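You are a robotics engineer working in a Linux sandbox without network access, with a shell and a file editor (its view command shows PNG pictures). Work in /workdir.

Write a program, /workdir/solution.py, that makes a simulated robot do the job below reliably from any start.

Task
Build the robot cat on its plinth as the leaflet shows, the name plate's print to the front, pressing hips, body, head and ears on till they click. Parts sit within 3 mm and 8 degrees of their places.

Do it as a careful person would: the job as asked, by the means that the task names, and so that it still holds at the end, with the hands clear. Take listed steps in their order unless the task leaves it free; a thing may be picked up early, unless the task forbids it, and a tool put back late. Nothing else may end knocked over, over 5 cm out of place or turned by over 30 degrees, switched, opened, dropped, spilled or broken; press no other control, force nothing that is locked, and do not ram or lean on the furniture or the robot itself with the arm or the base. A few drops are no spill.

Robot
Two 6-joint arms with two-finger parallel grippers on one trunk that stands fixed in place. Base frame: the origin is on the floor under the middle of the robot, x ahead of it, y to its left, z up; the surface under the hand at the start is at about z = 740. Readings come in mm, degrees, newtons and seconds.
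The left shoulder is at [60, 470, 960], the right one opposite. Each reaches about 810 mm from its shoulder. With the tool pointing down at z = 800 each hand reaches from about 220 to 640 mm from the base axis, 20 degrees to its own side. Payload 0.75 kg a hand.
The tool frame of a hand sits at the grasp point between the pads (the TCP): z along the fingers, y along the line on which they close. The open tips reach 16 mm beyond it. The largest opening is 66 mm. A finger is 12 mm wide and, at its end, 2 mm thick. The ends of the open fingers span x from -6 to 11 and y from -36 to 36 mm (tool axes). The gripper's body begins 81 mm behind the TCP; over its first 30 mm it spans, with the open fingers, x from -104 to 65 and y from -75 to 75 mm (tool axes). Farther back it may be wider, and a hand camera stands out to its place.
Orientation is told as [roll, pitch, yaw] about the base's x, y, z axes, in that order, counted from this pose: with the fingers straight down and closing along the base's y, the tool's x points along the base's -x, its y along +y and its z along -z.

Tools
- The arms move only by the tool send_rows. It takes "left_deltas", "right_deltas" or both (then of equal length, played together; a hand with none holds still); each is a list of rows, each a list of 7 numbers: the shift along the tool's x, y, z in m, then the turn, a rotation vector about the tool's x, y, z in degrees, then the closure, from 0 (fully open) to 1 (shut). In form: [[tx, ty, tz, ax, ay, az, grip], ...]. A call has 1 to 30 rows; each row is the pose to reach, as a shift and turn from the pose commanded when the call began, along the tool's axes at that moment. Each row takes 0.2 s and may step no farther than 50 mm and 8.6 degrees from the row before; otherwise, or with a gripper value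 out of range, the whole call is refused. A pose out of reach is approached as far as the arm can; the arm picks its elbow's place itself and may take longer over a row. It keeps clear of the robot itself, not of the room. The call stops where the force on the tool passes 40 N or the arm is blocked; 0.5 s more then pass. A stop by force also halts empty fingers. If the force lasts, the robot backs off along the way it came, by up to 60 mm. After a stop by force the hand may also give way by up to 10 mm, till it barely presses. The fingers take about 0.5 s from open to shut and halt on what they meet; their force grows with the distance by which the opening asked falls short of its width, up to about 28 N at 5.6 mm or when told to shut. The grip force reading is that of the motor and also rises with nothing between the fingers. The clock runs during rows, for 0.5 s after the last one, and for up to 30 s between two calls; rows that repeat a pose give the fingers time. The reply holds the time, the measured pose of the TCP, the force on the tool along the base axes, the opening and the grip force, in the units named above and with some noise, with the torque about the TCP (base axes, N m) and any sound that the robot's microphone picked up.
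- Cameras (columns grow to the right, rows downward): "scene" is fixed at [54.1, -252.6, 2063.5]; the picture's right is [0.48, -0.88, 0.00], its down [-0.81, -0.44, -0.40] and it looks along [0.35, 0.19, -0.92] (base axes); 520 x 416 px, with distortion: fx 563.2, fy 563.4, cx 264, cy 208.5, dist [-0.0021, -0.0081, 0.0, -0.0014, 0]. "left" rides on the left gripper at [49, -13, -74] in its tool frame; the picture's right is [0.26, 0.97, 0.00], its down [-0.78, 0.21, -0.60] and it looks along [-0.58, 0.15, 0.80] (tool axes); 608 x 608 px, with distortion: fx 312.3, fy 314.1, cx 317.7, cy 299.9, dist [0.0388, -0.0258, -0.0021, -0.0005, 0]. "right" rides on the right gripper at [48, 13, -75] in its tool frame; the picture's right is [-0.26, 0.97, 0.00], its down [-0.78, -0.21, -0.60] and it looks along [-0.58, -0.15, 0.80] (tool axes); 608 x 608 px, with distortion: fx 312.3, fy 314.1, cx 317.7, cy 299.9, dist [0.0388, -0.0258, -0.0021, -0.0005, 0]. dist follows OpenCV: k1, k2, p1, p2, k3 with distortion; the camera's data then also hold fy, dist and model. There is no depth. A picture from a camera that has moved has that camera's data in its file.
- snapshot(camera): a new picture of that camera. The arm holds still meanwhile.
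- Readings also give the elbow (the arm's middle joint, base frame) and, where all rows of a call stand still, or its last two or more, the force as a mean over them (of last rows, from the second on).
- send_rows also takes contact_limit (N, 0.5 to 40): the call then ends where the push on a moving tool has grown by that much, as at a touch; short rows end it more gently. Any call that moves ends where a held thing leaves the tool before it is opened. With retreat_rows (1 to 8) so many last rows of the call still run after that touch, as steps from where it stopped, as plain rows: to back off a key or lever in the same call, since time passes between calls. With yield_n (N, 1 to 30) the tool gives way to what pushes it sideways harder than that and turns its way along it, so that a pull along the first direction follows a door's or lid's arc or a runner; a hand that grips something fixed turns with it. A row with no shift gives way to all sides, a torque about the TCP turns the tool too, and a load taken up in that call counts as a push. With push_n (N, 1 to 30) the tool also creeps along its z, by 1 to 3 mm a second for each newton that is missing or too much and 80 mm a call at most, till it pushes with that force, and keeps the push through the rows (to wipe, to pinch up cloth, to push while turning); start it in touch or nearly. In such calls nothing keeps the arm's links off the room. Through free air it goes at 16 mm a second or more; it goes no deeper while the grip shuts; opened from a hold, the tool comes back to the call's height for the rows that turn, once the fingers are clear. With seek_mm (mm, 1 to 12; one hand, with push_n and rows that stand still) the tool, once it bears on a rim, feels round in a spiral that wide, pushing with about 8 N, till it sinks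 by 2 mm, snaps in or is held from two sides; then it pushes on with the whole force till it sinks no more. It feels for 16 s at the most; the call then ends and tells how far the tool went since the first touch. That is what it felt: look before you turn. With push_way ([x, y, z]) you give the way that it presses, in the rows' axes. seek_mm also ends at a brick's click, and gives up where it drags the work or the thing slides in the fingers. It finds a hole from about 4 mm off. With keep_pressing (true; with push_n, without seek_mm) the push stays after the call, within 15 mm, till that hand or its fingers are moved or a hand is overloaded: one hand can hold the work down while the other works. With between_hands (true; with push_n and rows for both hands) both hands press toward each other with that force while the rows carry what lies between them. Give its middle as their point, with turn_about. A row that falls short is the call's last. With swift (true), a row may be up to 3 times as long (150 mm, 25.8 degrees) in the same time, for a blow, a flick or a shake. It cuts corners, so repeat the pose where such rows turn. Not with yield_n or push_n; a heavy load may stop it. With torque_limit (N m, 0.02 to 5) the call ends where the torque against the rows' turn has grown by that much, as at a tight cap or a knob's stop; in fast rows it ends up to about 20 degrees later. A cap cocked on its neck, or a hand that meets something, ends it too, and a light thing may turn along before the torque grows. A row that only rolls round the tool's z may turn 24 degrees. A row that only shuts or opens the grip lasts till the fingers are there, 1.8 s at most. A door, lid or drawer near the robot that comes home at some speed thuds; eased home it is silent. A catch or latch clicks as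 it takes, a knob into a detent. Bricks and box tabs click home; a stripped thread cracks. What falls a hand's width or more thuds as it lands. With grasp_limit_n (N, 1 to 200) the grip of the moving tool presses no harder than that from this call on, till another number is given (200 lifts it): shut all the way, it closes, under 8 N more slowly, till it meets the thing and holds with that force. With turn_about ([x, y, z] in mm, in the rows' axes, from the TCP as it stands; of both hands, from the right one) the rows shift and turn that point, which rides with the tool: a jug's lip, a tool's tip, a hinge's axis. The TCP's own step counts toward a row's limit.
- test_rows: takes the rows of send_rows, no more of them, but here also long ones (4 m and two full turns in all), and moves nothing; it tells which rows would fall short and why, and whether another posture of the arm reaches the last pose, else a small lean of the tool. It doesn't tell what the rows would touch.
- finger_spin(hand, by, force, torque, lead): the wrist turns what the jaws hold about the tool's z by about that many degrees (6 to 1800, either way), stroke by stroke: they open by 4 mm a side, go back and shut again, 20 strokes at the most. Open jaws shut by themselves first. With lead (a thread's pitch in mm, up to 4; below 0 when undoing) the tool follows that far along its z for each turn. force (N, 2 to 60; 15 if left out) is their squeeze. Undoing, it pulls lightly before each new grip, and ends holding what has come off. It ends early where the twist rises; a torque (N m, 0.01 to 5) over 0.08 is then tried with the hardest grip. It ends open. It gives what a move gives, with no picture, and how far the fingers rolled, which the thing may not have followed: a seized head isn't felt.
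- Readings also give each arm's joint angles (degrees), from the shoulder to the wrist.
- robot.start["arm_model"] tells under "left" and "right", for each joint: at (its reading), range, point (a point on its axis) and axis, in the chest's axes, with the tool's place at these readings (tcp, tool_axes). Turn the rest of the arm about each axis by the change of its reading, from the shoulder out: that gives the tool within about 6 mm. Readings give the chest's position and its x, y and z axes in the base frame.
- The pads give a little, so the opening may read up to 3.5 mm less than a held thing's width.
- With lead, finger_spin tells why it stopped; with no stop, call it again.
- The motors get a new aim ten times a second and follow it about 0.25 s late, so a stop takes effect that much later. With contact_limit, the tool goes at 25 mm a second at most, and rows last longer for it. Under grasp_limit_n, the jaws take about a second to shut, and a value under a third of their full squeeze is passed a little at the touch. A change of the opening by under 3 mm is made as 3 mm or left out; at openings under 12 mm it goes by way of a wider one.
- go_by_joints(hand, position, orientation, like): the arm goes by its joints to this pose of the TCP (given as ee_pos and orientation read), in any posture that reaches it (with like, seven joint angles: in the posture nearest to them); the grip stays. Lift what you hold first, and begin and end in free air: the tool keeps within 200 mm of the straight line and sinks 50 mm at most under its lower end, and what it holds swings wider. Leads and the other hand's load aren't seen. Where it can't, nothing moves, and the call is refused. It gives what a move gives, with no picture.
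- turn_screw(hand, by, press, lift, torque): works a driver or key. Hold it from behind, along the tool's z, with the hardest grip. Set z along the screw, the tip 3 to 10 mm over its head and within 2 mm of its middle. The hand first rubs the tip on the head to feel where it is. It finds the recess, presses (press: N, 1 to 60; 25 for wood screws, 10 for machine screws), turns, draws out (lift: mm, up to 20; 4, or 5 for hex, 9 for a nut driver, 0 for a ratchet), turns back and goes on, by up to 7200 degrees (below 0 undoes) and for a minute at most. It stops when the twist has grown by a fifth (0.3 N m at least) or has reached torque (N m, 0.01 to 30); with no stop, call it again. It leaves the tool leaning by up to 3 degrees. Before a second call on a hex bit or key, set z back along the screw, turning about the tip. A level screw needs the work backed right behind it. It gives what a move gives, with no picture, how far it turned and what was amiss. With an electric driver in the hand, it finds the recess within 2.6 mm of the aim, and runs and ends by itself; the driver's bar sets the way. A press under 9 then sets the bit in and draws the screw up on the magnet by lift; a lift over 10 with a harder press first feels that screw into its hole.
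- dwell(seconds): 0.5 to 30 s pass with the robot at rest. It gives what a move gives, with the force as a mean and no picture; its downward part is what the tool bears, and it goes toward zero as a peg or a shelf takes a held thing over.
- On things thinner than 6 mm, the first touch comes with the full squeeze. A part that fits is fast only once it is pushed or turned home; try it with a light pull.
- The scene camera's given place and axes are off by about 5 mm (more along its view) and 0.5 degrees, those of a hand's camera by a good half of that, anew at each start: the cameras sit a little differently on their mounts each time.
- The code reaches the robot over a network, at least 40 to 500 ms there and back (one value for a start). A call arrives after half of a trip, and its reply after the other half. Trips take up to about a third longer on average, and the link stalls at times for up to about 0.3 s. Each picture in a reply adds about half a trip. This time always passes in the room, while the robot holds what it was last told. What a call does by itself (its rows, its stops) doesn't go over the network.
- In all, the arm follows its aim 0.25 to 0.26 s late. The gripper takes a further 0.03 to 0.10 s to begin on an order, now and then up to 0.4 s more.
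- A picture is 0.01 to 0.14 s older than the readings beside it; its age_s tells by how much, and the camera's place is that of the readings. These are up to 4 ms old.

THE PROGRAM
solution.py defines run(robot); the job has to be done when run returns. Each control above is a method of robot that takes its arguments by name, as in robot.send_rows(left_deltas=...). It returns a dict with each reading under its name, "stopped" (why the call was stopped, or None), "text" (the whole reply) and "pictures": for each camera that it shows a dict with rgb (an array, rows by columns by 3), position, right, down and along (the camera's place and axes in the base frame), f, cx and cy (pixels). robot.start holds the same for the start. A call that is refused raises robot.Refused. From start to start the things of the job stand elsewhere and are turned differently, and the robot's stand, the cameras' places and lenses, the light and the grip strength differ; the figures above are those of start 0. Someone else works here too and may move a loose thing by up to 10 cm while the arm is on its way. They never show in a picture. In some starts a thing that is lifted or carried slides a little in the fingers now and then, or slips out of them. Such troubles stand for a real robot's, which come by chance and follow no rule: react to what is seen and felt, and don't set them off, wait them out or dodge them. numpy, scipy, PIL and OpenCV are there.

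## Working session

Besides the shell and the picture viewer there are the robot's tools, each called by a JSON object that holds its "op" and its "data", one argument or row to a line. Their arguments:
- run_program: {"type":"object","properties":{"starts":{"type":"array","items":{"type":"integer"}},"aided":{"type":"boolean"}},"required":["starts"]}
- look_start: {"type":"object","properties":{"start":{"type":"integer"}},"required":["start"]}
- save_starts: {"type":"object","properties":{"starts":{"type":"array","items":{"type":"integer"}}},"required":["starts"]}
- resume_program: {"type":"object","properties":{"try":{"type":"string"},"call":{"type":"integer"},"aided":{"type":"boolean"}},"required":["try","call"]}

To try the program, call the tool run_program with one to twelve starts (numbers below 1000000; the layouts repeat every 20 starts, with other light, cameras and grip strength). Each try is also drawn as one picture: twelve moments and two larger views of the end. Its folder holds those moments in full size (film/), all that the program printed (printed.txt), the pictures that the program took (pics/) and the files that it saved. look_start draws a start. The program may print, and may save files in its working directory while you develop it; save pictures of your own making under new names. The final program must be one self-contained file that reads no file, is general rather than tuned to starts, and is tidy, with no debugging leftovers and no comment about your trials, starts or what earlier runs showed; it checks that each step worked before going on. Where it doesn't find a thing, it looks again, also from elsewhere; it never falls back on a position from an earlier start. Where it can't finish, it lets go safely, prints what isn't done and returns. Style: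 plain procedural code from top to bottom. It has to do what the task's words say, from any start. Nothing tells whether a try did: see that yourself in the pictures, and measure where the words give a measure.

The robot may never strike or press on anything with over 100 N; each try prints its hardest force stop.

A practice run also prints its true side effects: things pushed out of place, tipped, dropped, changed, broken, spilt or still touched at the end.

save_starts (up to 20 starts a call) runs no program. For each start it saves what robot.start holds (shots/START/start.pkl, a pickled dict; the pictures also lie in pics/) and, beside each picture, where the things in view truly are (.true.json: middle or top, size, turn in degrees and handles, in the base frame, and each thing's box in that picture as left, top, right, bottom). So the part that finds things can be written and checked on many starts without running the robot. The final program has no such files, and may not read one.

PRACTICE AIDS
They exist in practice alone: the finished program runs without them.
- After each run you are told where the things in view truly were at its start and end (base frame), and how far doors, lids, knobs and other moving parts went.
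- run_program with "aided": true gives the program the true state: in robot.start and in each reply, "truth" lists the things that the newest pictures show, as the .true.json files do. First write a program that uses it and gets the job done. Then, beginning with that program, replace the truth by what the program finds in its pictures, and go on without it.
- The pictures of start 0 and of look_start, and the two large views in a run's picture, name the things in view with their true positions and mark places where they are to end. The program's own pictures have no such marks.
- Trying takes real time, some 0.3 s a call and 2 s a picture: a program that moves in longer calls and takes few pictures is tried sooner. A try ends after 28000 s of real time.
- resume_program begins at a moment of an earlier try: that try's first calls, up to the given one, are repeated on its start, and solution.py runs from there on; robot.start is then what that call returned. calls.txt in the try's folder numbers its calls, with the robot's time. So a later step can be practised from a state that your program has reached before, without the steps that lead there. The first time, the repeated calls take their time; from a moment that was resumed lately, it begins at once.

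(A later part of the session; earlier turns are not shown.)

{"op": "run_program", "data": {
  "starts": [21,7,49,50,51,53,54,55,56,57],
  "aided": true
}}

```text
start 21: the program ran to its end; ended at 647 s after 404 calls; force stops 0; side effects: none; picture: runs/012_start21/film.png
truly, at the start (base frame, mm): weighted plinth middle [615.0, -105.0, 781.0], turned -63.0 degrees; robot boot middle [465.0, -51.0, 751.0], turned -90.0 degrees; ribbed leg middle [564.0, 46.0, 753.0], turned -105.0 degrees; robot arm middle [465.0, 43.0, 768.0], turned 61.0 degrees; robot boot middle [498.0, -251.0, 751.0], turned -53.0 degrees; ribbed leg middle [608.0, -236.0, 753.0], turned -88.0 degrees; robot arm middle [584.0, -312.0, 768.0], turned -88.0 degrees; cat tail middle [423.0, -353.0, 774.0], turned -90.0 degrees; bell collar middle [687.0, -396.0, 745.0], turned -76.0 degrees; name plate middle [418.0, 238.0, 749.0], turned -122.0 degrees; hip block middle [694.0, 89.0, 758.0], turned -86.0 degrees; robot body middle [565.0, 234.0, 783.0], turned -75.0 degrees; cat head middle [684.0, -285.0, 771.0], turned -110.0 degrees; cat ear middle [340.0, 50.0, 757.0], turned -122.0 degrees; cat ear middle [440.0, -218.0, 757.0], turned -79.0 degrees
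truly, at the end (base frame, mm): weighted plinth middle [378.0, -1.0, 781.0], turned -91.0 degrees; robot boot middle [377.0, 21.0, 773.0], turned -90.0 degrees; robot arm middle [468.0, 166.0, 768.0], turned 150.0 degrees; robot boot middle [376.0, -23.0, 773.0], turned -91.0 degrees; robot arm middle [584.0, -312.0, 768.0], turned -88.0 degrees; cat tail middle [429.0, -2.0, 852.0], turned -91.0 degrees; bell collar middle [687.0, -396.0, 745.0], turned -76.0 degrees; name plate middle [329.0, 0.0, 771.0], turned -91.0 degrees; hip block middle [401.0, -1.0, 828.0], turned -91.0 degrees; robot body middle [293.0, -167.0, 781.0], turned -60.0 degrees; cat head middle [684.0, -285.0, 771.0], turned -110.0 degrees; cat ear middle [269.0, 161.0, 749.0], turned -68.0 degrees; cat ear middle [440.0, -218.0, 757.0], turned -79.0 degrees
Setback: the ear has slipped out of the fingers
Setback: the body has slipped out of the fingers
Setback: the body is not where it was
Setback: the left arm finds no free way
Setback: the left arm finds no free way
The hands are not clear: the left arm finds no free way
Not put on: body, arm, arm, collar, head, ear, ear

start 7: the program ran to its end; ended at 785 s after 496 calls; force stops 0; side effects: none; picture: runs/012_start7/film.png
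truly, at the start (base frame, mm): weighted plinth middle [581.0, -126.0, 781.0], turned -90.0 degrees; robot boot middle [384.0, -20.0, 751.0], turned -95.0 degrees; ribbed leg middle [473.0, 41.0, 753.0], turned -108.0 degrees; robot arm middle [518.0, 93.0, 768.0], turned 73.0 degrees; robot boot middle [429.0, -122.0, 751.0], turned -96.0 degrees; ribbed leg middle [483.0, -255.0, 753.0], turned -93.0 degrees; robot arm middle [519.0, -318.0, 768.0], turned -103.0 degrees; cat tail middle [442.0, -297.0, 774.0], turned -78.0 degrees; bell collar middle [606.0, -389.0, 745.0], turned -104.0 degrees; name plate middle [365.0, 158.0, 749.0], turned -88.0 degrees; hip block middle [637.0, 54.0, 758.0], turned -80.0 degrees; robot body middle [646.0, 280.0, 783.0], turned -99.0 degrees; cat head middle [640.0, -265.0, 771.0], turned -63.0 degrees; cat ear middle [563.0, 203.0, 757.0], turned -128.0 degrees; cat ear middle [356.0, -276.0, 757.0], turned -117.0 degrees
truly, at the end (base frame, mm): weighted plinth middle [386.0, 4.0, 781.0], turned -90.0 degrees; robot boot middle [384.0, -18.0, 773.0], turned -90.0 degrees; ribbed leg middle [394.0, 26.0, 797.0], turned -122.0 degrees; robot arm middle [394.0, 48.0, 862.0], turned 90.0 degrees; robot boot middle [384.0, 26.0, 773.0], turned -90.0 degrees; ribbed leg middle [395.0, -18.0, 797.0], turned -61.0 degrees; robot arm middle [413.0, -63.0, 790.0], turned -90.0 degrees; cat tail middle [438.0, 4.0, 852.0], turned -90.0 degrees; bell collar middle [606.0, -389.0, 745.0], turned -104.0 degrees; name plate middle [337.0, 4.0, 771.0], turned -91.0 degrees; hip block middle [409.0, 4.0, 828.0], turned -90.0 degrees; robot body middle [394.0, 4.0, 875.0], turned -90.0 degrees; cat head middle [640.0, -265.0, 771.0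], turned -63.0 degrees; cat ear middle [563.0, 203.0, 757.0], turned -128.0 degrees; cat ear middle [445.0, -311.0, 757.0], turned -150.0 degrees
Setback: the boot has slipped out of the fingers
Setback: the arm has slipped out of the fingers
Setback: the arm cannot be grasped where it lies
Setback: the arm is not found
Setback: the arm cannot be grasped where it lies
Not put on: arm, collar, head, ear, ear

start 49: the program ran to its end; ended at 421 s after 223 calls; force stops 2, the hardest at 43 N; side effects: none; picture: runs/012_start49/film.png
truly, at the start (base frame, mm): weighted plinth middle [579.0, -79.0, 781.0], turned -123.0 degrees; robot boot middle [504.0, 81.0, 751.0], turned -94.0 degrees; ribbed leg middle [428.0, -34.0, 753.0], turned -112.0 degrees; robot arm middle [589.0, 121.0, 768.0], turned 103.0 degrees; robot boot middle [369.0, -148.0, 751.0], turned -89.0 degrees; ribbed leg middle [601.0, -222.0, 753.0], turned -102.0 degrees; robot arm middle [470.0, -229.0, 768.0], turned -121.0 degrees; cat tail middle [567.0, -358.0, 774.0], turned -52.0 degrees; bell collar middle [580.0, -289.0, 745.0], turned -80.0 degrees; name plate middle [361.0, 123.0, 749.0], turned -126.0 degrees; hip block middle [675.0, 140.0, 758.0], turned -105.0 degrees; robot body middle [572.0, 250.0, 783.0], turned -115.0 degrees; cat head middle [685.0, -241.0, 771.0], turned -78.0 degrees; cat ear middle [434.0, 175.0, 757.0], turned -96.0 degrees; cat ear middle [462.0, -277.0, 757.0], turned -75.0 degrees
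truly, at the end (base frame, mm): weighted plinth middle [296.0, -155.0, 781.0], turned -119.0 degrees; robot boot middle [305.0, -136.0, 773.0], turned -119.0 degrees; ribbed leg middle [364.0, -246.0, 753.0], turned -138.0 degrees; robot arm middle [589.0, 121.0, 768.0], turned 103.0 degrees; robot boot middle [283.0, -174.0, 773.0], turned -118.0 degrees; ribbed leg middle [601.0, -222.0, 753.0], turned -102.0 degrees; robot arm middle [470.0, -229.0, 768.0], turned -121.0 degrees; cat tail middle [567.0, -358.0, 774.0], turned -52.0 degrees; bell collar middle [580.0, -289.0, 745.0], turned -80.0 degrees; name plate middle [253.0, -132.0, 771.0], turned -119.0 degrees; hip block middle [675.0, 140.0, 758.0], turned -105.0 degrees; robot body middle [572.0, 250.0, 783.0], turned -115.0 degrees; cat head middle [685.0, -241.0, 771.0], turned -78.0 degrees; cat ear middle [434.0, 175.0, 757.0], turned -96.0 degrees; cat ear middle [462.0, -277.0, 757.0], turned -75.0 degrees
Setback: the boot has slipped out of the fingers
Setback: the boot is not seen in the fingers
Setback: the right arm was stopped short
Setback: the right arm was stopped short
Setback: the right arm was stopped short
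The hands are not clear: the boot has slipped out of the fingers
Not put on: boot, leg, leg, hips, tail, body, arm, arm, collar, head, ear, ear

start 50: the program ran to its end; ended at 884 s after 566 calls; force stops 0; side effects: none; picture: runs/012_start50/film.png
truly, at the start (base frame, mm): weighted plinth middle [583.0, -81.0, 781.0], turned -101.0 degrees; robot boot middle [434.0, 77.0, 751.0], turned -104.0 degrees; ribbed leg middle [573.0, 114.0, 753.0], turned -65.0 degrees; robot arm middle [511.0, 78.0, 768.0], turned 79.0 degrees; robot boot middle [416.0, -107.0, 751.0], turned -128.0 degrees; ribbed leg middle [470.0, -196.0, 753.0], turned -119.0 degrees; robot arm middle [573.0, -281.0, 768.0], turned -123.0 degrees; cat tail middle [397.0, -344.0, 774.0], turned -75.0 degrees; bell collar middle [636.0, -416.0, 745.0], turned -44.0 degrees; name plate middle [381.0, 238.0, 749.0], turned -74.0 degrees; hip block middle [661.0, 78.0, 758.0], turned -79.0 degrees; robot body middle [548.0, 232.0, 783.0], turned -81.0 degrees; cat head middle [683.0, -309.0, 771.0], turned -118.0 degrees; cat ear middle [438.0, 169.0, 757.0], turned -110.0 degrees; cat ear middle [408.0, -281.0, 757.0], turned -110.0 degrees
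truly, at the end (base frame, mm): weighted plinth middle [404.0, -6.0, 781.0], turned -91.0 degrees; robot boot middle [403.0, 16.0, 773.0], turned -91.0 degrees; ribbed leg middle [412.0, 16.0, 797.0], turned -78.0 degrees; robot arm middle [413.0, 39.0, 862.0], turned 89.0 degrees; robot boot middle [402.0, -28.0, 773.0], turned -90.0 degrees; ribbed leg middle [412.0, -29.0, 797.0], turned -104.0 degrees; robot arm middle [411.0, -50.0, 862.0], turned -91.0 degrees; cat tail middle [456.0, -6.0, 852.0], turned -91.0 degrees; bell collar middle [408.0, -6.0, 899.0], turned -91.0 degrees; name plate middle [355.0, -5.0, 771.0], turned -91.0 degrees; hip block middle [427.0, -6.0, 828.0], turned -91.0 degrees; robot body middle [412.0, -6.0, 875.0], turned -91.0 degrees; cat head middle [412.0, -6.0, 936.0], turned -91.0 degrees; cat ear middle [413.0, 13.0, 976.0], turned -91.0 degrees; cat ear middle [412.0, -27.0, 975.0], turned -92.0 degrees
Setback: the plate has been moved
Setback: the arm has slipped out of the fingers
The cat is built.

start 51: the program ran to its end; ended at 835 s after 461 calls; force stops 0; side effects: none; picture: runs/012_start51/film.png
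truly, at the start (base frame, mm): weighted plinth middle [570.0, -74.0, 781.0], turned -77.0 degrees; robot boot middle [505.0, 77.0, 751.0], turned -65.0 degrees; ribbed leg middle [572.0, 94.0, 753.0], turned -77.0 degrees; robot arm middle [544.0, 144.0, 768.0], turned 73.0 degrees; robot boot middle [441.0, -239.0, 751.0], turned -74.0 degrees; ribbed leg middle [502.0, -195.0, 753.0], turned -88.0 degrees; robot arm middle [584.0, -301.0, 768.0], turned -111.0 degrees; cat tail middle [534.0, -359.0, 774.0], turned -72.0 degrees; bell collar middle [559.0, -415.0, 745.0], turned -100.0 degrees; name plate middle [430.0, 134.0, 749.0], turned -69.0 degrees; hip block middle [656.0, 89.0, 758.0], turned -82.0 degrees; robot body middle [608.0, 237.0, 783.0], turned -111.0 degrees; cat head middle [717.0, -304.0, 771.0], turned -60.0 degrees; cat ear middle [370.0, 65.0, 757.0], turned -112.0 degrees; cat ear middle [374.0, -236.0, 757.0], turned -58.0 degrees
truly, at the end (base frame, mm): weighted plinth middle [390.0, -3.0, 781.0], turned -92.0 degrees; robot boot middle [388.0, 19.0, 773.0], turned -91.0 degrees; ribbed leg middle [398.0, 19.0, 797.0], turned -73.0 degrees; robot arm middle [544.0, 144.0, 768.0], turned 73.0 degrees; robot boot middle [387.0, -25.0, 773.0], turned -92.0 degrees; ribbed leg middle [397.0, -26.0, 797.0], turned -62.0 degrees; robot arm middle [517.0, -164.0, 768.0], turned -152.0 degrees; cat tail middle [590.0, -384.0, 749.0], turned 152.0 degrees; bell collar middle [515.0, -520.0, 745.0], turned 0.0 degrees; name plate middle [341.0, -2.0, 771.0], turned -92.0 degrees; hip block middle [413.0, -3.0, 828.0], turned -92.0 degrees; robot body middle [608.0, 237.0, 783.0], turned -111.0 degrees; cat head middle [717.0, -304.0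, 771.0], turned -60.0 degrees; cat ear middle [468.0, -259.0, 757.0], turned -151.0 degrees; cat ear middle [374.0, -236.0, 757.0], turned -58.0 degrees
Setback: the ear has slipped out of the fingers
Setback: the plinth is not where it was
Setback: the tail has slipped out of the fingers
Setback: the tail cannot be grasped where it lies
Setback: the tail cannot be grasped where it lies
Setback: the tail cannot be grasped where it lies
Not put on: tail, body, arm, arm, collar, head, ear, ear

start 53: the program ran to its end; ended at 1181 s after 575 calls; force stops 0; side effects: robot head is still touched; picture: runs/012_start53/film.png
truly, at the start (base frame, mm): weighted plinth middle [536.0, -87.0, 781.0], turned -86.0 degrees; robot boot middle [370.0, -64.0, 751.0], turned -88.0 degrees; ribbed leg middle [444.0, 24.0, 753.0], turned -83.0 degrees; robot arm middle [513.0, 94.0, 768.0], turned 74.0 degrees; robot boot middle [494.0, -227.0, 751.0], turned -116.0 degrees; ribbed leg middle [575.0, -221.0, 753.0], turned -66.0 degrees; robot arm middle [565.0, -271.0, 768.0], turned -83.0 degrees; cat tail middle [404.0, -333.0, 774.0], turned -57.0 degrees; bell collar middle [573.0, -403.0, 745.0], turned -49.0 degrees; name plate middle [391.0, 166.0, 749.0], turned -87.0 degrees; hip block middle [636.0, 160.0, 758.0], turned -86.0 degrees; robot body middle [557.0, 214.0, 783.0], turned -90.0 degrees; cat head middle [678.0, -276.0, 771.0], turned -118.0 degrees; cat ear middle [488.0, 30.0, 757.0], turned -93.0 degrees; cat ear middle [426.0, -225.0, 757.0], turned -114.0 degrees
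truly, at the end (base frame, mm): weighted plinth middle [385.0, -4.0, 781.0], turned -91.0 degrees; robot boot middle [382.0, -26.0, 773.0], turned -91.0 degrees; ribbed leg middle [394.0, 18.0, 797.0], turned -99.0 degrees; robot arm middle [394.0, 40.0, 862.0], turned 89.0 degrees; robot boot middle [383.0, 17.0, 773.0], turned -91.0 degrees; robot arm middle [392.0, -49.0, 862.0], turned -91.0 degrees; cat tail middle [436.0, -6.0, 852.0], turned -91.0 degrees; bell collar middle [389.0, -4.0, 899.0], turned -91.0 degrees; name plate middle [336.0, -3.0, 771.0], turned -92.0 degrees; hip block middle [408.0, -5.0, 828.0], turned -91.0 degrees; robot body middle [393.0, -4.0, 875.0], turned -91.0 degrees; cat head middle [393.0, -5.0, 989.0], turned -92.0 degrees; cat ear middle [487.0, 354.0, 757.0], turned -30.0 degrees; cat ear middle [426.0, -225.0, 757.0], turned -114.0 degrees
Setback: the leg has slipped out of the fingers
Setback: the hips is not found
Setback: the hips is not found
Setback: the hips is not found
Setback: the body has slipped out of the fingers
Setback: the head is not seen in the fingers
Setback: the right arm finds no free way
Setback: the right arm finds no free way
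Setback: the right arm finds no free way
The hands are not clear: the right arm finds no free way
Not put on: head, ear, ear

start 54: the program ran to its end; ended at 1188 s after 732 calls; force stops 0; side effects: none; picture: runs/012_start54/film.png
truly, at the start (base frame, mm): weighted plinth middle [617.0, -91.0, 781.0], turned -72.0 degrees; robot boot middle [448.0, 57.0, 751.0], turned -125.0 degrees; ribbed leg middle [569.0, 89.0, 753.0], turned -90.0 degrees; robot arm middle [552.0, 181.0, 768.0], turned 94.0 degrees; robot boot middle [348.0, -127.0, 751.0], turned -92.0 degrees; ribbed leg middle [467.0, -159.0, 753.0], turned -108.0 degrees; robot arm middle [488.0, -201.0, 768.0], turned -86.0 degrees; cat tail middle [459.0, -387.0, 774.0], turned -86.0 degrees; bell collar middle [564.0, -334.0, 745.0], turned -106.0 degrees; name plate middle [554.0, 274.0, 749.0], turned -77.0 degrees; hip block middle [654.0, 73.0, 758.0], turned -68.0 degrees; robot body middle [647.0, 281.0, 783.0], turned -96.0 degrees; cat head middle [665.0, -293.0, 771.0], turned -102.0 degrees; cat ear middle [509.0, 102.0, 757.0], turned -87.0 degrees; cat ear middle [410.0, -327.0, 757.0], turned -98.0 degrees
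truly, at the end (base frame, mm): weighted plinth middle [388.0, 3.0, 781.0], turned -89.0 degrees; robot boot middle [385.0, 26.0, 773.0], turned 92.0 degrees; ribbed leg middle [395.0, 25.0, 797.0], turned -96.0 degrees; robot arm middle [396.0, 48.0, 862.0], turned 91.0 degrees; robot boot middle [386.0, -19.0, 773.0], turned -89.0 degrees; ribbed leg middle [396.0, -19.0, 797.0], turned -133.0 degrees; robot arm middle [396.0, -41.0, 862.0], turned -89.0 degrees; cat tail middle [439.0, 4.0, 852.0], turned -89.0 degrees; bell collar middle [391.0, 3.0, 899.0], turned -89.0 degrees; name plate middle [338.0, 3.0, 771.0], turned -89.0 degrees; hip block middle [411.0, 4.0, 828.0], turned -89.0 degrees; robot body middle [396.0, 4.0, 875.0], turned -89.0 degrees; cat head middle [396.0, 3.0, 936.0], turned -90.0 degrees; cat ear middle [396.0, 23.0, 976.0], turned -90.0 degrees; cat ear middle [396.0, -17.0, 975.0], turned -91.0 degrees
Setback: the leg has slipped out of the fingers
Setback: the plinth is not where it was
Setback: the boot has slipped out of the fingers
Setback: the leg is not where it was
Setback: the collar has slipped out of the fingers
Setback: the head has slipped out of the fingers
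The cat is built.

start 55: the program ran to its end; ended at 1124 s after 729 calls; force stops 0; side effects: none; picture: runs/012_start55/film.png
truly, at the start (base frame, mm): weighted plinth middle [564.0, -72.0, 781.0], turned -75.0 degrees; robot boot middle [407.0, -21.0, 751.0], turned -133.0 degrees; ribbed leg middle [525.0, 81.0, 753.0], turned -66.0 degrees; robot arm middle [518.0, 146.0, 768.0], turned 60.0 degrees; robot boot middle [442.0, -212.0, 751.0], turned -117.0 degrees; ribbed leg middle [523.0, -267.0, 753.0], turned -96.0 degrees; robot arm middle [571.0, -311.0, 768.0], turned -68.0 degrees; cat tail middle [403.0, -398.0, 774.0], turned -93.0 degrees; bell collar middle [633.0, -427.0, 745.0], turned -96.0 degrees; name plate middle [396.0, 217.0, 749.0], turned -96.0 degrees; hip block middle [642.0, 74.0, 758.0], turned -85.0 degrees; robot body middle [580.0, 262.0, 783.0], turned -121.0 degrees; cat head middle [650.0, -238.0, 771.0], turned -63.0 degrees; cat ear middle [512.0, 200.0, 757.0], turned -98.0 degrees; cat ear middle [446.0, -332.0, 757.0], turned -116.0 degrees
truly, at the end (base frame, mm): weighted plinth middle [385.0, -2.0, 781.0], turned -91.0 degrees; robot boot middle [384.0, 21.0, 773.0], turned -92.0 degrees; ribbed leg middle [395.0, 20.0, 797.0], turned -76.0 degrees; robot arm middle [395.0, 42.0, 862.0], turned 89.0 degrees; robot boot middle [383.0, -23.0, 773.0], turned -91.0 degrees; ribbed leg middle [392.0, -24.0, 797.0], turned -67.0 degrees; robot arm middle [392.0, -46.0, 862.0], turned -91.0 degrees; cat tail middle [437.0, -3.0, 852.0], turned -91.0 degrees; bell collar middle [389.0, -2.0, 899.0], turned -91.0 degrees; name plate middle [336.0, -1.0, 771.0], turned -91.0 degrees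; hip block middle [408.0, -2.0, 828.0], turned -91.0 degrees; robot body middle [393.0, -2.0, 875.0], turned -91.0 degrees; cat head middle [394.0, -2.0, 936.0], turned -90.0 degrees; cat ear middle [394.0, 17.0, 976.0], turned -90.0 degrees; cat ear middle [394.0, -23.0, 975.0], turned -90.0 degrees
Setback: the plate has been moved
Setback: the plinth is not where it was
Setback: the collar has slipped out of the fingers
Setback: the head has slipped out of the fingers
Setback: the ear has slipped out of the fingers
Setback: the ear has slipped out of the fingers
The cat is built.

start 56: the program ran to its end; ended at 665 s after 323 calls; force stops 0; side effects: none; picture: runs/012_start56/film.png
truly, at the start (base frame, mm): weighted plinth middle [538.0, -104.0, 781.0], turned -69.0 degrees; robot boot middle [482.0, 68.0, 751.0], turned -102.0 degrees; ribbed leg middle [567.0, 81.0, 753.0], turned -105.0 degrees; robot arm middle [582.0, 188.0, 768.0], turned 82.0 degrees; robot boot middle [362.0, -170.0, 751.0], turned -78.0 degrees; ribbed leg middle [660.0, -262.0, 753.0], turned -116.0 degrees; robot arm middle [636.0, -310.0, 768.0], turned -90.0 degrees; cat tail middle [423.0, -340.0, 774.0], turned -66.0 degrees; bell collar middle [566.0, -352.0, 745.0], turned -44.0 degrees; name plate middle [363.0, 187.0, 749.0], turned -100.0 degrees; hip block middle [661.0, 62.0, 758.0], turned -94.0 degrees; robot body middle [573.0, 283.0, 783.0], turned -72.0 degrees; cat head middle [739.0, -269.0, 771.0], turned -92.0 degrees; cat ear middle [500.0, 153.0, 757.0], turned -89.0 degrees; cat ear middle [613.0, -259.0, 757.0], turned -89.0 degrees
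truly, at the end (base frame, mm): weighted plinth middle [386.0, 4.0, 781.0], turned -90.0 degrees; robot boot middle [384.0, 26.0, 773.0], turned -91.0 degrees; ribbed leg middle [394.0, 26.0, 797.0], turned -123.0 degrees; robot arm middle [582.0, 188.0, 768.0], turned 82.0 degrees; robot boot middle [384.0, -18.0, 773.0], turned -91.0 degrees; ribbed leg middle [394.0, -19.0, 797.0], turned 66.0 degrees; robot arm middle [636.0, -310.0, 768.0], turned -90.0 degrees; cat tail middle [423.0, -340.0, 774.0], turned -66.0 degrees; bell collar middle [566.0, -352.0, 745.0], turned -44.0 degrees; name plate middle [337.0, 4.0, 771.0], turned -90.0 degrees; hip block middle [657.0, -39.0, 777.0], turned -91.0 degrees; robot body middle [573.0, 283.0, 783.0], turned -72.0 degrees; cat head middle [739.0, -269.0, 771.0], turned -92.0 degrees; cat ear middle [500.0, 153.0, 757.0], turned -89.0 degrees; cat ear middle [613.0, -259.0, 757.0], turned -89.0 degrees
Setback: the leg has slipped out of the fingers
Setback: the hips has slipped out of the fingers
Setback: the hips is not found
Setback: the hips is not found
Setback: the hips is not found
Not put on: hips, tail, body, arm, arm, collar, head, ear, ear

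start 57: the program ran to its end; ended at 152 s after 61 calls; force stops 0; side effects: none; picture: runs/012_start57/film.png
truly, at the start (base frame, mm): weighted plinth middle [553.0, -66.0, 781.0], turned -112.0 degrees; robot boot middle [381.0, -58.0, 751.0], turned -121.0 degrees; ribbed leg middle [566.0, 89.0, 753.0], turned -127.0 degrees; robot arm middle [479.0, 93.0, 768.0], turned 118.0 degrees; robot boot middle [469.0, -241.0, 751.0], turned -110.0 degrees; ribbed leg middle [530.0, -248.0, 753.0], turned -93.0 degrees; robot arm middle [578.0, -283.0, 768.0], turned -92.0 degrees; cat tail middle [483.0, -324.0, 774.0], turned -79.0 degrees; bell collar middle [647.0, -398.0, 745.0], turned -99.0 degrees; name plate middle [533.0, 171.0, 749.0], turned -63.0 degrees; hip block middle [667.0, 126.0, 758.0], turned -88.0 degrees; robot body middle [620.0, 227.0, 783.0], turned -98.0 degrees; cat head middle [649.0, -269.0, 771.0], turned -121.0 degrees; cat ear middle [371.0, 121.0, 757.0], turned -95.0 degrees; cat ear middle [555.0, -360.0, 757.0], turned -123.0 degrees
truly, at the end (base frame, mm): weighted plinth middle [478.0, -90.0, 781.0], turned -108.0 degrees; robot boot middle [381.0, -58.0, 751.0], turned -121.0 degrees; ribbed leg middle [566.0, 89.0, 753.0], turned -127.0 degrees; robot arm middle [479.0, 93.0, 768.0], turned 118.0 degrees; robot boot middle [469.0, -241.0, 751.0], turned -110.0 degrees; ribbed leg middle [530.0, -248.0, 753.0], turned -93.0 degrees; robot arm middle [578.0, -283.0, 768.0], turned -92.0 degrees; cat tail middle [483.0, -324.0, 774.0], turned -79.0 degrees; bell collar middle [647.0, -398.0, 745.0], turned -99.0 degrees; name plate middle [533.0, 171.0, 749.0], turned -63.0 degrees; hip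 block middle [667.0, 126.0, 758.0], turned -88.0 degrees; robot body middle [620.0, 227.0, 783.0], turned -98.0 degrees; cat head middle [649.0, -269.0, 771.0], turned -121.0 degrees; cat ear middle [371.0, 121.0, 757.0], turned -95.0 degrees; cat ear middle [555.0, -360.0, 757.0], turned -123.0 degrees
.py", line 1279, in confirm
    near = [views[k] for k in views_of(views, apply(pose, part["model"]["middle"]), 5)]
                                              ~~~~~^^^^^^^^^^^^^^^^^^^^^^^^^^^^^^^
  File "solution.py", line 49, in apply
    return np.asarray(points, float) @ T[:3, :3].T + T[:3, 3]
                                       ~^^^^^^^^
TypeError: 'NoneType' object is not subscriptable
```

```bash
cd /workdir && ls && wc -l src/* && cat src/a_head.py src/b_arm.py src/c_solids.py
```

```text
dev
pics
runs
shots
solution.py
src
src_bak1
start0
view
   77 src/a_head.py
   37 src/b_arm.py
  109 src/c_solids.py
  123 src/d_parts.py
  201 src/e_vision.py
  192 src/f_robot.py
  130 src/g_paths.py
  350 src/h_finding.py
  118 src/h_looking.py
  119 src/i_plan.py
  119 src/j_carry.py
   78 src/k_fetch.py
  118 src/l_build.py
   60 src/z_run.py
 1831 total
"""Builds the robot cat on its plinth with two arms.

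Lengths are in mm, angles in degrees, poses are 4 x 4 matrices in the base frame.
A part's own frame sits in the middle of its underside: x to the right as seen
from the front, y to the back, z up.
"""
import itertools
import time

import cv2
import numpy as np
from scipy.spatial import ConvexHull

TABLE = 740.0
UP = np.array([0.0, 0.0, 1.0])


# ---------------------------------------------------------------- poses

def shift(x, y, z):
    T = np.eye(4)
    T[:3, 3] = x, y, z
    return T


def turn(axis, degrees):
    c, s = np.cos(np.radians(degrees)), np.sin(np.radians(degrees))
    i, j = (axis + 1) % 3, (axis + 2) % 3
    T = np.eye(4)
    T[i, i] = T[j, j] = c
    T[i, j], T[j, i] = -s, s
    return T


def frame(x, y, z, origin):
    T = np.eye(4)
    T[:3] = np.array([x, y, z, origin]).T
    return T


def inverse(T):
    V = np.eye(4)
    V[:3, :3] = T[:3, :3].T
    V[:3, 3] = -T[:3, 3] @ T[:3, :3]
    return V


def apply(T, points):
    return np.asarray(points, float) @ T[:3, :3].T + T[:3, 3]


def unit(v):
    return v / (np.linalg.norm(v, axis=-1, keepdims=True) + 1e-12)


def motion(step, pivot):
    """The shift step[:3] with the rotation vector step[3:] about a pivot."""
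    T = np.eye(4)
    T[:3, :3] = cv2.Rodrigues(np.radians(np.asarray(step[3:], float)))[0]
    T[:3, 3] = pivot - T[:3, :3] @ pivot + step[:3]
    return T


def step_to(A, B):
    """Shift and rotation vector that take pose A to pose B."""
    R = B[:3, :3] @ A[:3, :3].T
    return np.r_[B[:3, 3] - A[:3, 3], np.degrees(cv2.Rodrigues(R)[0].ravel())]


def wrap(degrees):
    return (degrees + 180.0) % 360.0 - 180.0


def heading(v):
    return np.degrees(np.arctan2(v[1], v[0]))


# ---------------------------------------------------------------- arm kinematics

HANDS = ("left", "right")
SIDE = {"left": 1.0, "right": -1.0}
OTHER = {"left": "right", "right": "left"}
UPPER_ARM, CRANK, FOREARM, HAND_LENGTH = 300.0, 59.55, 300.0, 199.75
SHOULDER = {"left": np.array([60.0, 470.0, 960.0]), "right": np.array([60.0, -470.0, 960.0])}


def links(hand, q):
    """The frames of the six joints and of the tool."""
    s = -SIDE[hand]
    frames = [shift(*SHOULDER[hand]) @ turn(2, s * q[0])]
    for step in (turn(1, q[1]), shift(CRANK, 0, UPPER_ARM) @ turn(1, q[2]), shift(0, 0, FOREARM) @ turn(2, s * q[3]),
                 turn(1, q[4]), turn(2, s * q[5]), shift(0, 0, HAND_LENGTH)):
        frames.append(frames[-1] @ step)
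    return frames


def joints_for(hand, T):
    """Joint angles of an ideal arm for one tool pose or an array of them; nan where out of reach."""
    s, R = -SIDE[hand], T[..., :3, :3]
    wrist = T[..., :3, 3] - R[..., 2] * HAND_LENGTH - SHOULDER[hand]
    a, d = np.hypot(UPPER_ARM, CRANK), np.linalg.norm(wrist, axis=-1)
    d = np.where((d < a + FOREARM) & (d > 50), d, np.nan)
    swing = np.arctan2(wrist[..., 1], wrist[..., 0])
    lean = np.arccos(wrist[..., 2] / d) - np.arccos((a * a + d * d - FOREARM ** 2) / (2 * a * d))
    bend = np.pi - np.arccos((a * a + FOREARM ** 2 - d * d) / (2 * a * FOREARM))
    crank = np.arctan2(CRANK, UPPER_ARM)
    z = np.stack([np.cos(swing) * np.sin(lean + bend), np.sin(swing) * np.sin(lean + bend), np.cos(lean + bend)], -1)
    y = np.stack([-np.sin(swing), np.cos(swing), 0 * swing], -1)
    M = np.stack([np.cross(y, z), y, z], -2) @ R
    return np.degrees(np.stack([s * swing, lean - crank, bend + crank, s * np.arctan2(M[..., 1, 2], M[..., 0, 2]),
                                np.arccos(np.clip(M[..., 2, 2], -1, 1)),
                                s * np.arctan2(M[..., 2, 1], -M[..., 2, 0])], -1))


# ---------------------------------------------------------------- solid models

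PRINT, RED, ORANGE, BRASS, GREEN, BLUE, WHITE, GREY, DARK, STEEL = range(10)
SIGNS = np.array(list(itertools.product((-1.0, 1.0), repeat=3)))
WAYS = unit(np.array([w for w in itertools.product((-1.0, 0.0, 1.0), repeat=3) if any(w)]))


def block(x, y, z, width, depth, height, radius=0.0):
    """Corner points of a block with rounded edges whose underside's middle is x, y, z."""
    a, b = (g.ravel() for g in np.meshgrid(*[np.radians([0, 22.5, 45, 67.5, 90])] * 2))
    corner = np.c_[np.cos(a) * np.cos(b), np.sin(a) * np.cos(b), np.sin(b)][:21 if radius else 1]
    corner = (corner - 1) * radius + np.array([width, depth, height]) / 2
    return (SIGNS[:, None] * corner).reshape(-1, 3) + [x, y, z + height / 2]


def ball(x, y, z, radius):
    return block(x, y, z - radius, 2 * radius, 2 * radius, 2 * radius, radius - 0.01)


def peg(x, y, z, width, depth, height, bevel, lead):
    """A square peg that narrows by bevel a side over its last lead."""
    return np.vstack([block(x, y, z, width, depth, height - lead),
                      block(x, y, z + 1, width - 2 * bevel, depth - 2 * bevel, height - 1)])


def loop(axis, middle, first, second, radius=0.0):
    """Points round a rounded rectangle that lies across an axis."""
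    points = []
    for quarter, (u, v) in enumerate(((1, 1), (-1, 1), (-1, -1), (1, -1))):
        for a in np.radians(90 * quarter + np.linspace(0, 90, 7 if radius else 1)):
            flat = [u * (first / 2 - radius) + radius * np.cos(a), v * (second / 2 - radius) + radius * np.sin(a)]
            points.append(np.insert(flat, axis, 0.0) + middle)
    return np.array(points)


def circle(axis, middle, diameter):
    return loop(axis, middle, diameter, diameter, diameter / 2)


def box(pose, low, high):
    """An obstacle: the way into its frame, and its half sizes."""
    low, high = np.asarray(low, float), np.asarray(high, float)
    return inverse(pose @ shift(*(low + high) / 2)), (high - low) / 2


def surface_dots(solids, marks, count=300):
    """Evenly spread points of the unprinted surface, with normals as long as the area that each stands for."""
    hulls = [ConvexHull(cloud) for _, cloud in solids]
    corners = np.vstack([hull.points[hull.simplices] for hull in hulls])
    normals = np.vstack([hull.equations[:, :3] for hull in hulls])
    area = np.cumsum(np.linalg.norm(np.cross(corners[:, 1] - corners[:, 0], corners[:, 2] - corners[:, 0]), axis=1)) / 2
    k = np.searchsorted(area, (np.arange(count) + 0.5) / count * area[-1])
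    dots = np.einsum("ni,nij->nj", np.random.default_rng(0).dirichlet([1, 1, 1], count), corners[k])
    bare = np.ones(count, bool)
    for _, line in marks:
        bare &= ((dots < line.min(0) - 0.5) | (dots > line.max(0) + 0.5)).any(1)
    return dots[bare], normals[k][bare] * area[-1] / count


def make_model(solids, marks=()):
    """Edges and faces of convex solids (colour, points), and of lines on them (normal, points)."""
    edges, bodies, points = [], [], []
    for owner, (colour, cloud) in enumerate(solids):
        hull, first = ConvexHull(cloud), sum(map(len, points))
        normals = hull.equations[:, :3]
        i, k = np.nonzero(hull.neighbors > np.arange(len(normals))[:, None])
        j = hull.neighbors[i, k]
        fold = (normals[i] * normals[j]).sum(1)
        ends = [hull.simplices[i, (k + n) % 3] + first for n in (1, 2)]
        edges.append(np.c_[ends[0], ends[1], normals[i], normals[j], fold < 0.9,
                           np.tile([colour, owner], (len(i), 1))][fold < 0.99999])
        planes = np.unique(hull.equations.round(4), axis=0)
        if len(planes) > 30:
            planes = np.c_[WAYS, -(cloud @ WAYS.T).max(0)]
        middle = (cloud.min(0) + cloud.max(0)) / 2
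        bodies.append(dict(colour=colour, points=cloud[hull.vertices], planes=planes, middle=middle,
                           radius=np.linalg.norm(cloud - middle, axis=1).max()))
        points.append(cloud)
    for normal, line in marks:
        ends = np.arange(len(line)) + sum(map(len, points))
        edges.append(np.c_[ends, np.roll(ends, 1), np.tile([*normal, *normal, 1, PRINT, -1], (len(line), 1))])
        points.append(line)
    edges, paint = np.vstack(edges), solids[0][0]
    dots, facing = surface_dots([solid for solid in solids if solid[0] == paint], marks)
    return dict(points=np.vstack(points), solids=bodies, ends=edges[:, :2].astype(int), one=edges[:, 2:5],
                other=edges[:, 5:8], sharp=edges[:, 8] > 0, colour=edges[:, 9].astype(int),
                owner=edges[:, 10].astype(int), paint=paint, dots=dots, facing=facing, middle=dots.mean(0))


def square_to(z):
    """A frame with this z axis."""
    x = np.eye(3)[np.argmin(np.abs(z))]
    x = unit(x - z * (x @ z))
    return frame(x, np.cross(z, x), z, np.zeros(3))


def rests(model):
    """The ways in which a model can lie on the table, upright first, with its middle over the origin."""
    points, found = model["points"] - model["middle"], []
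    faces = ConvexHull(points).equations
    for up in [UP] + list(-faces[np.argsort(-faces[:, 3]), :3]):
        level = apply(inverse(square_to(up)), points)
        height = -level[:, 2].min()
        rocked = -(level @ unit(circle(2, UP, 0.3)).T).min(0)
        if not found or rocked.min() > height - 0.02 and all(T[2, :3] @ up < 0.97 for T in found):
            found.append(shift(0, 0, TABLE + height) @ inverse(square_to(up)) @ shift(*-model["middle"]))
    return found
```

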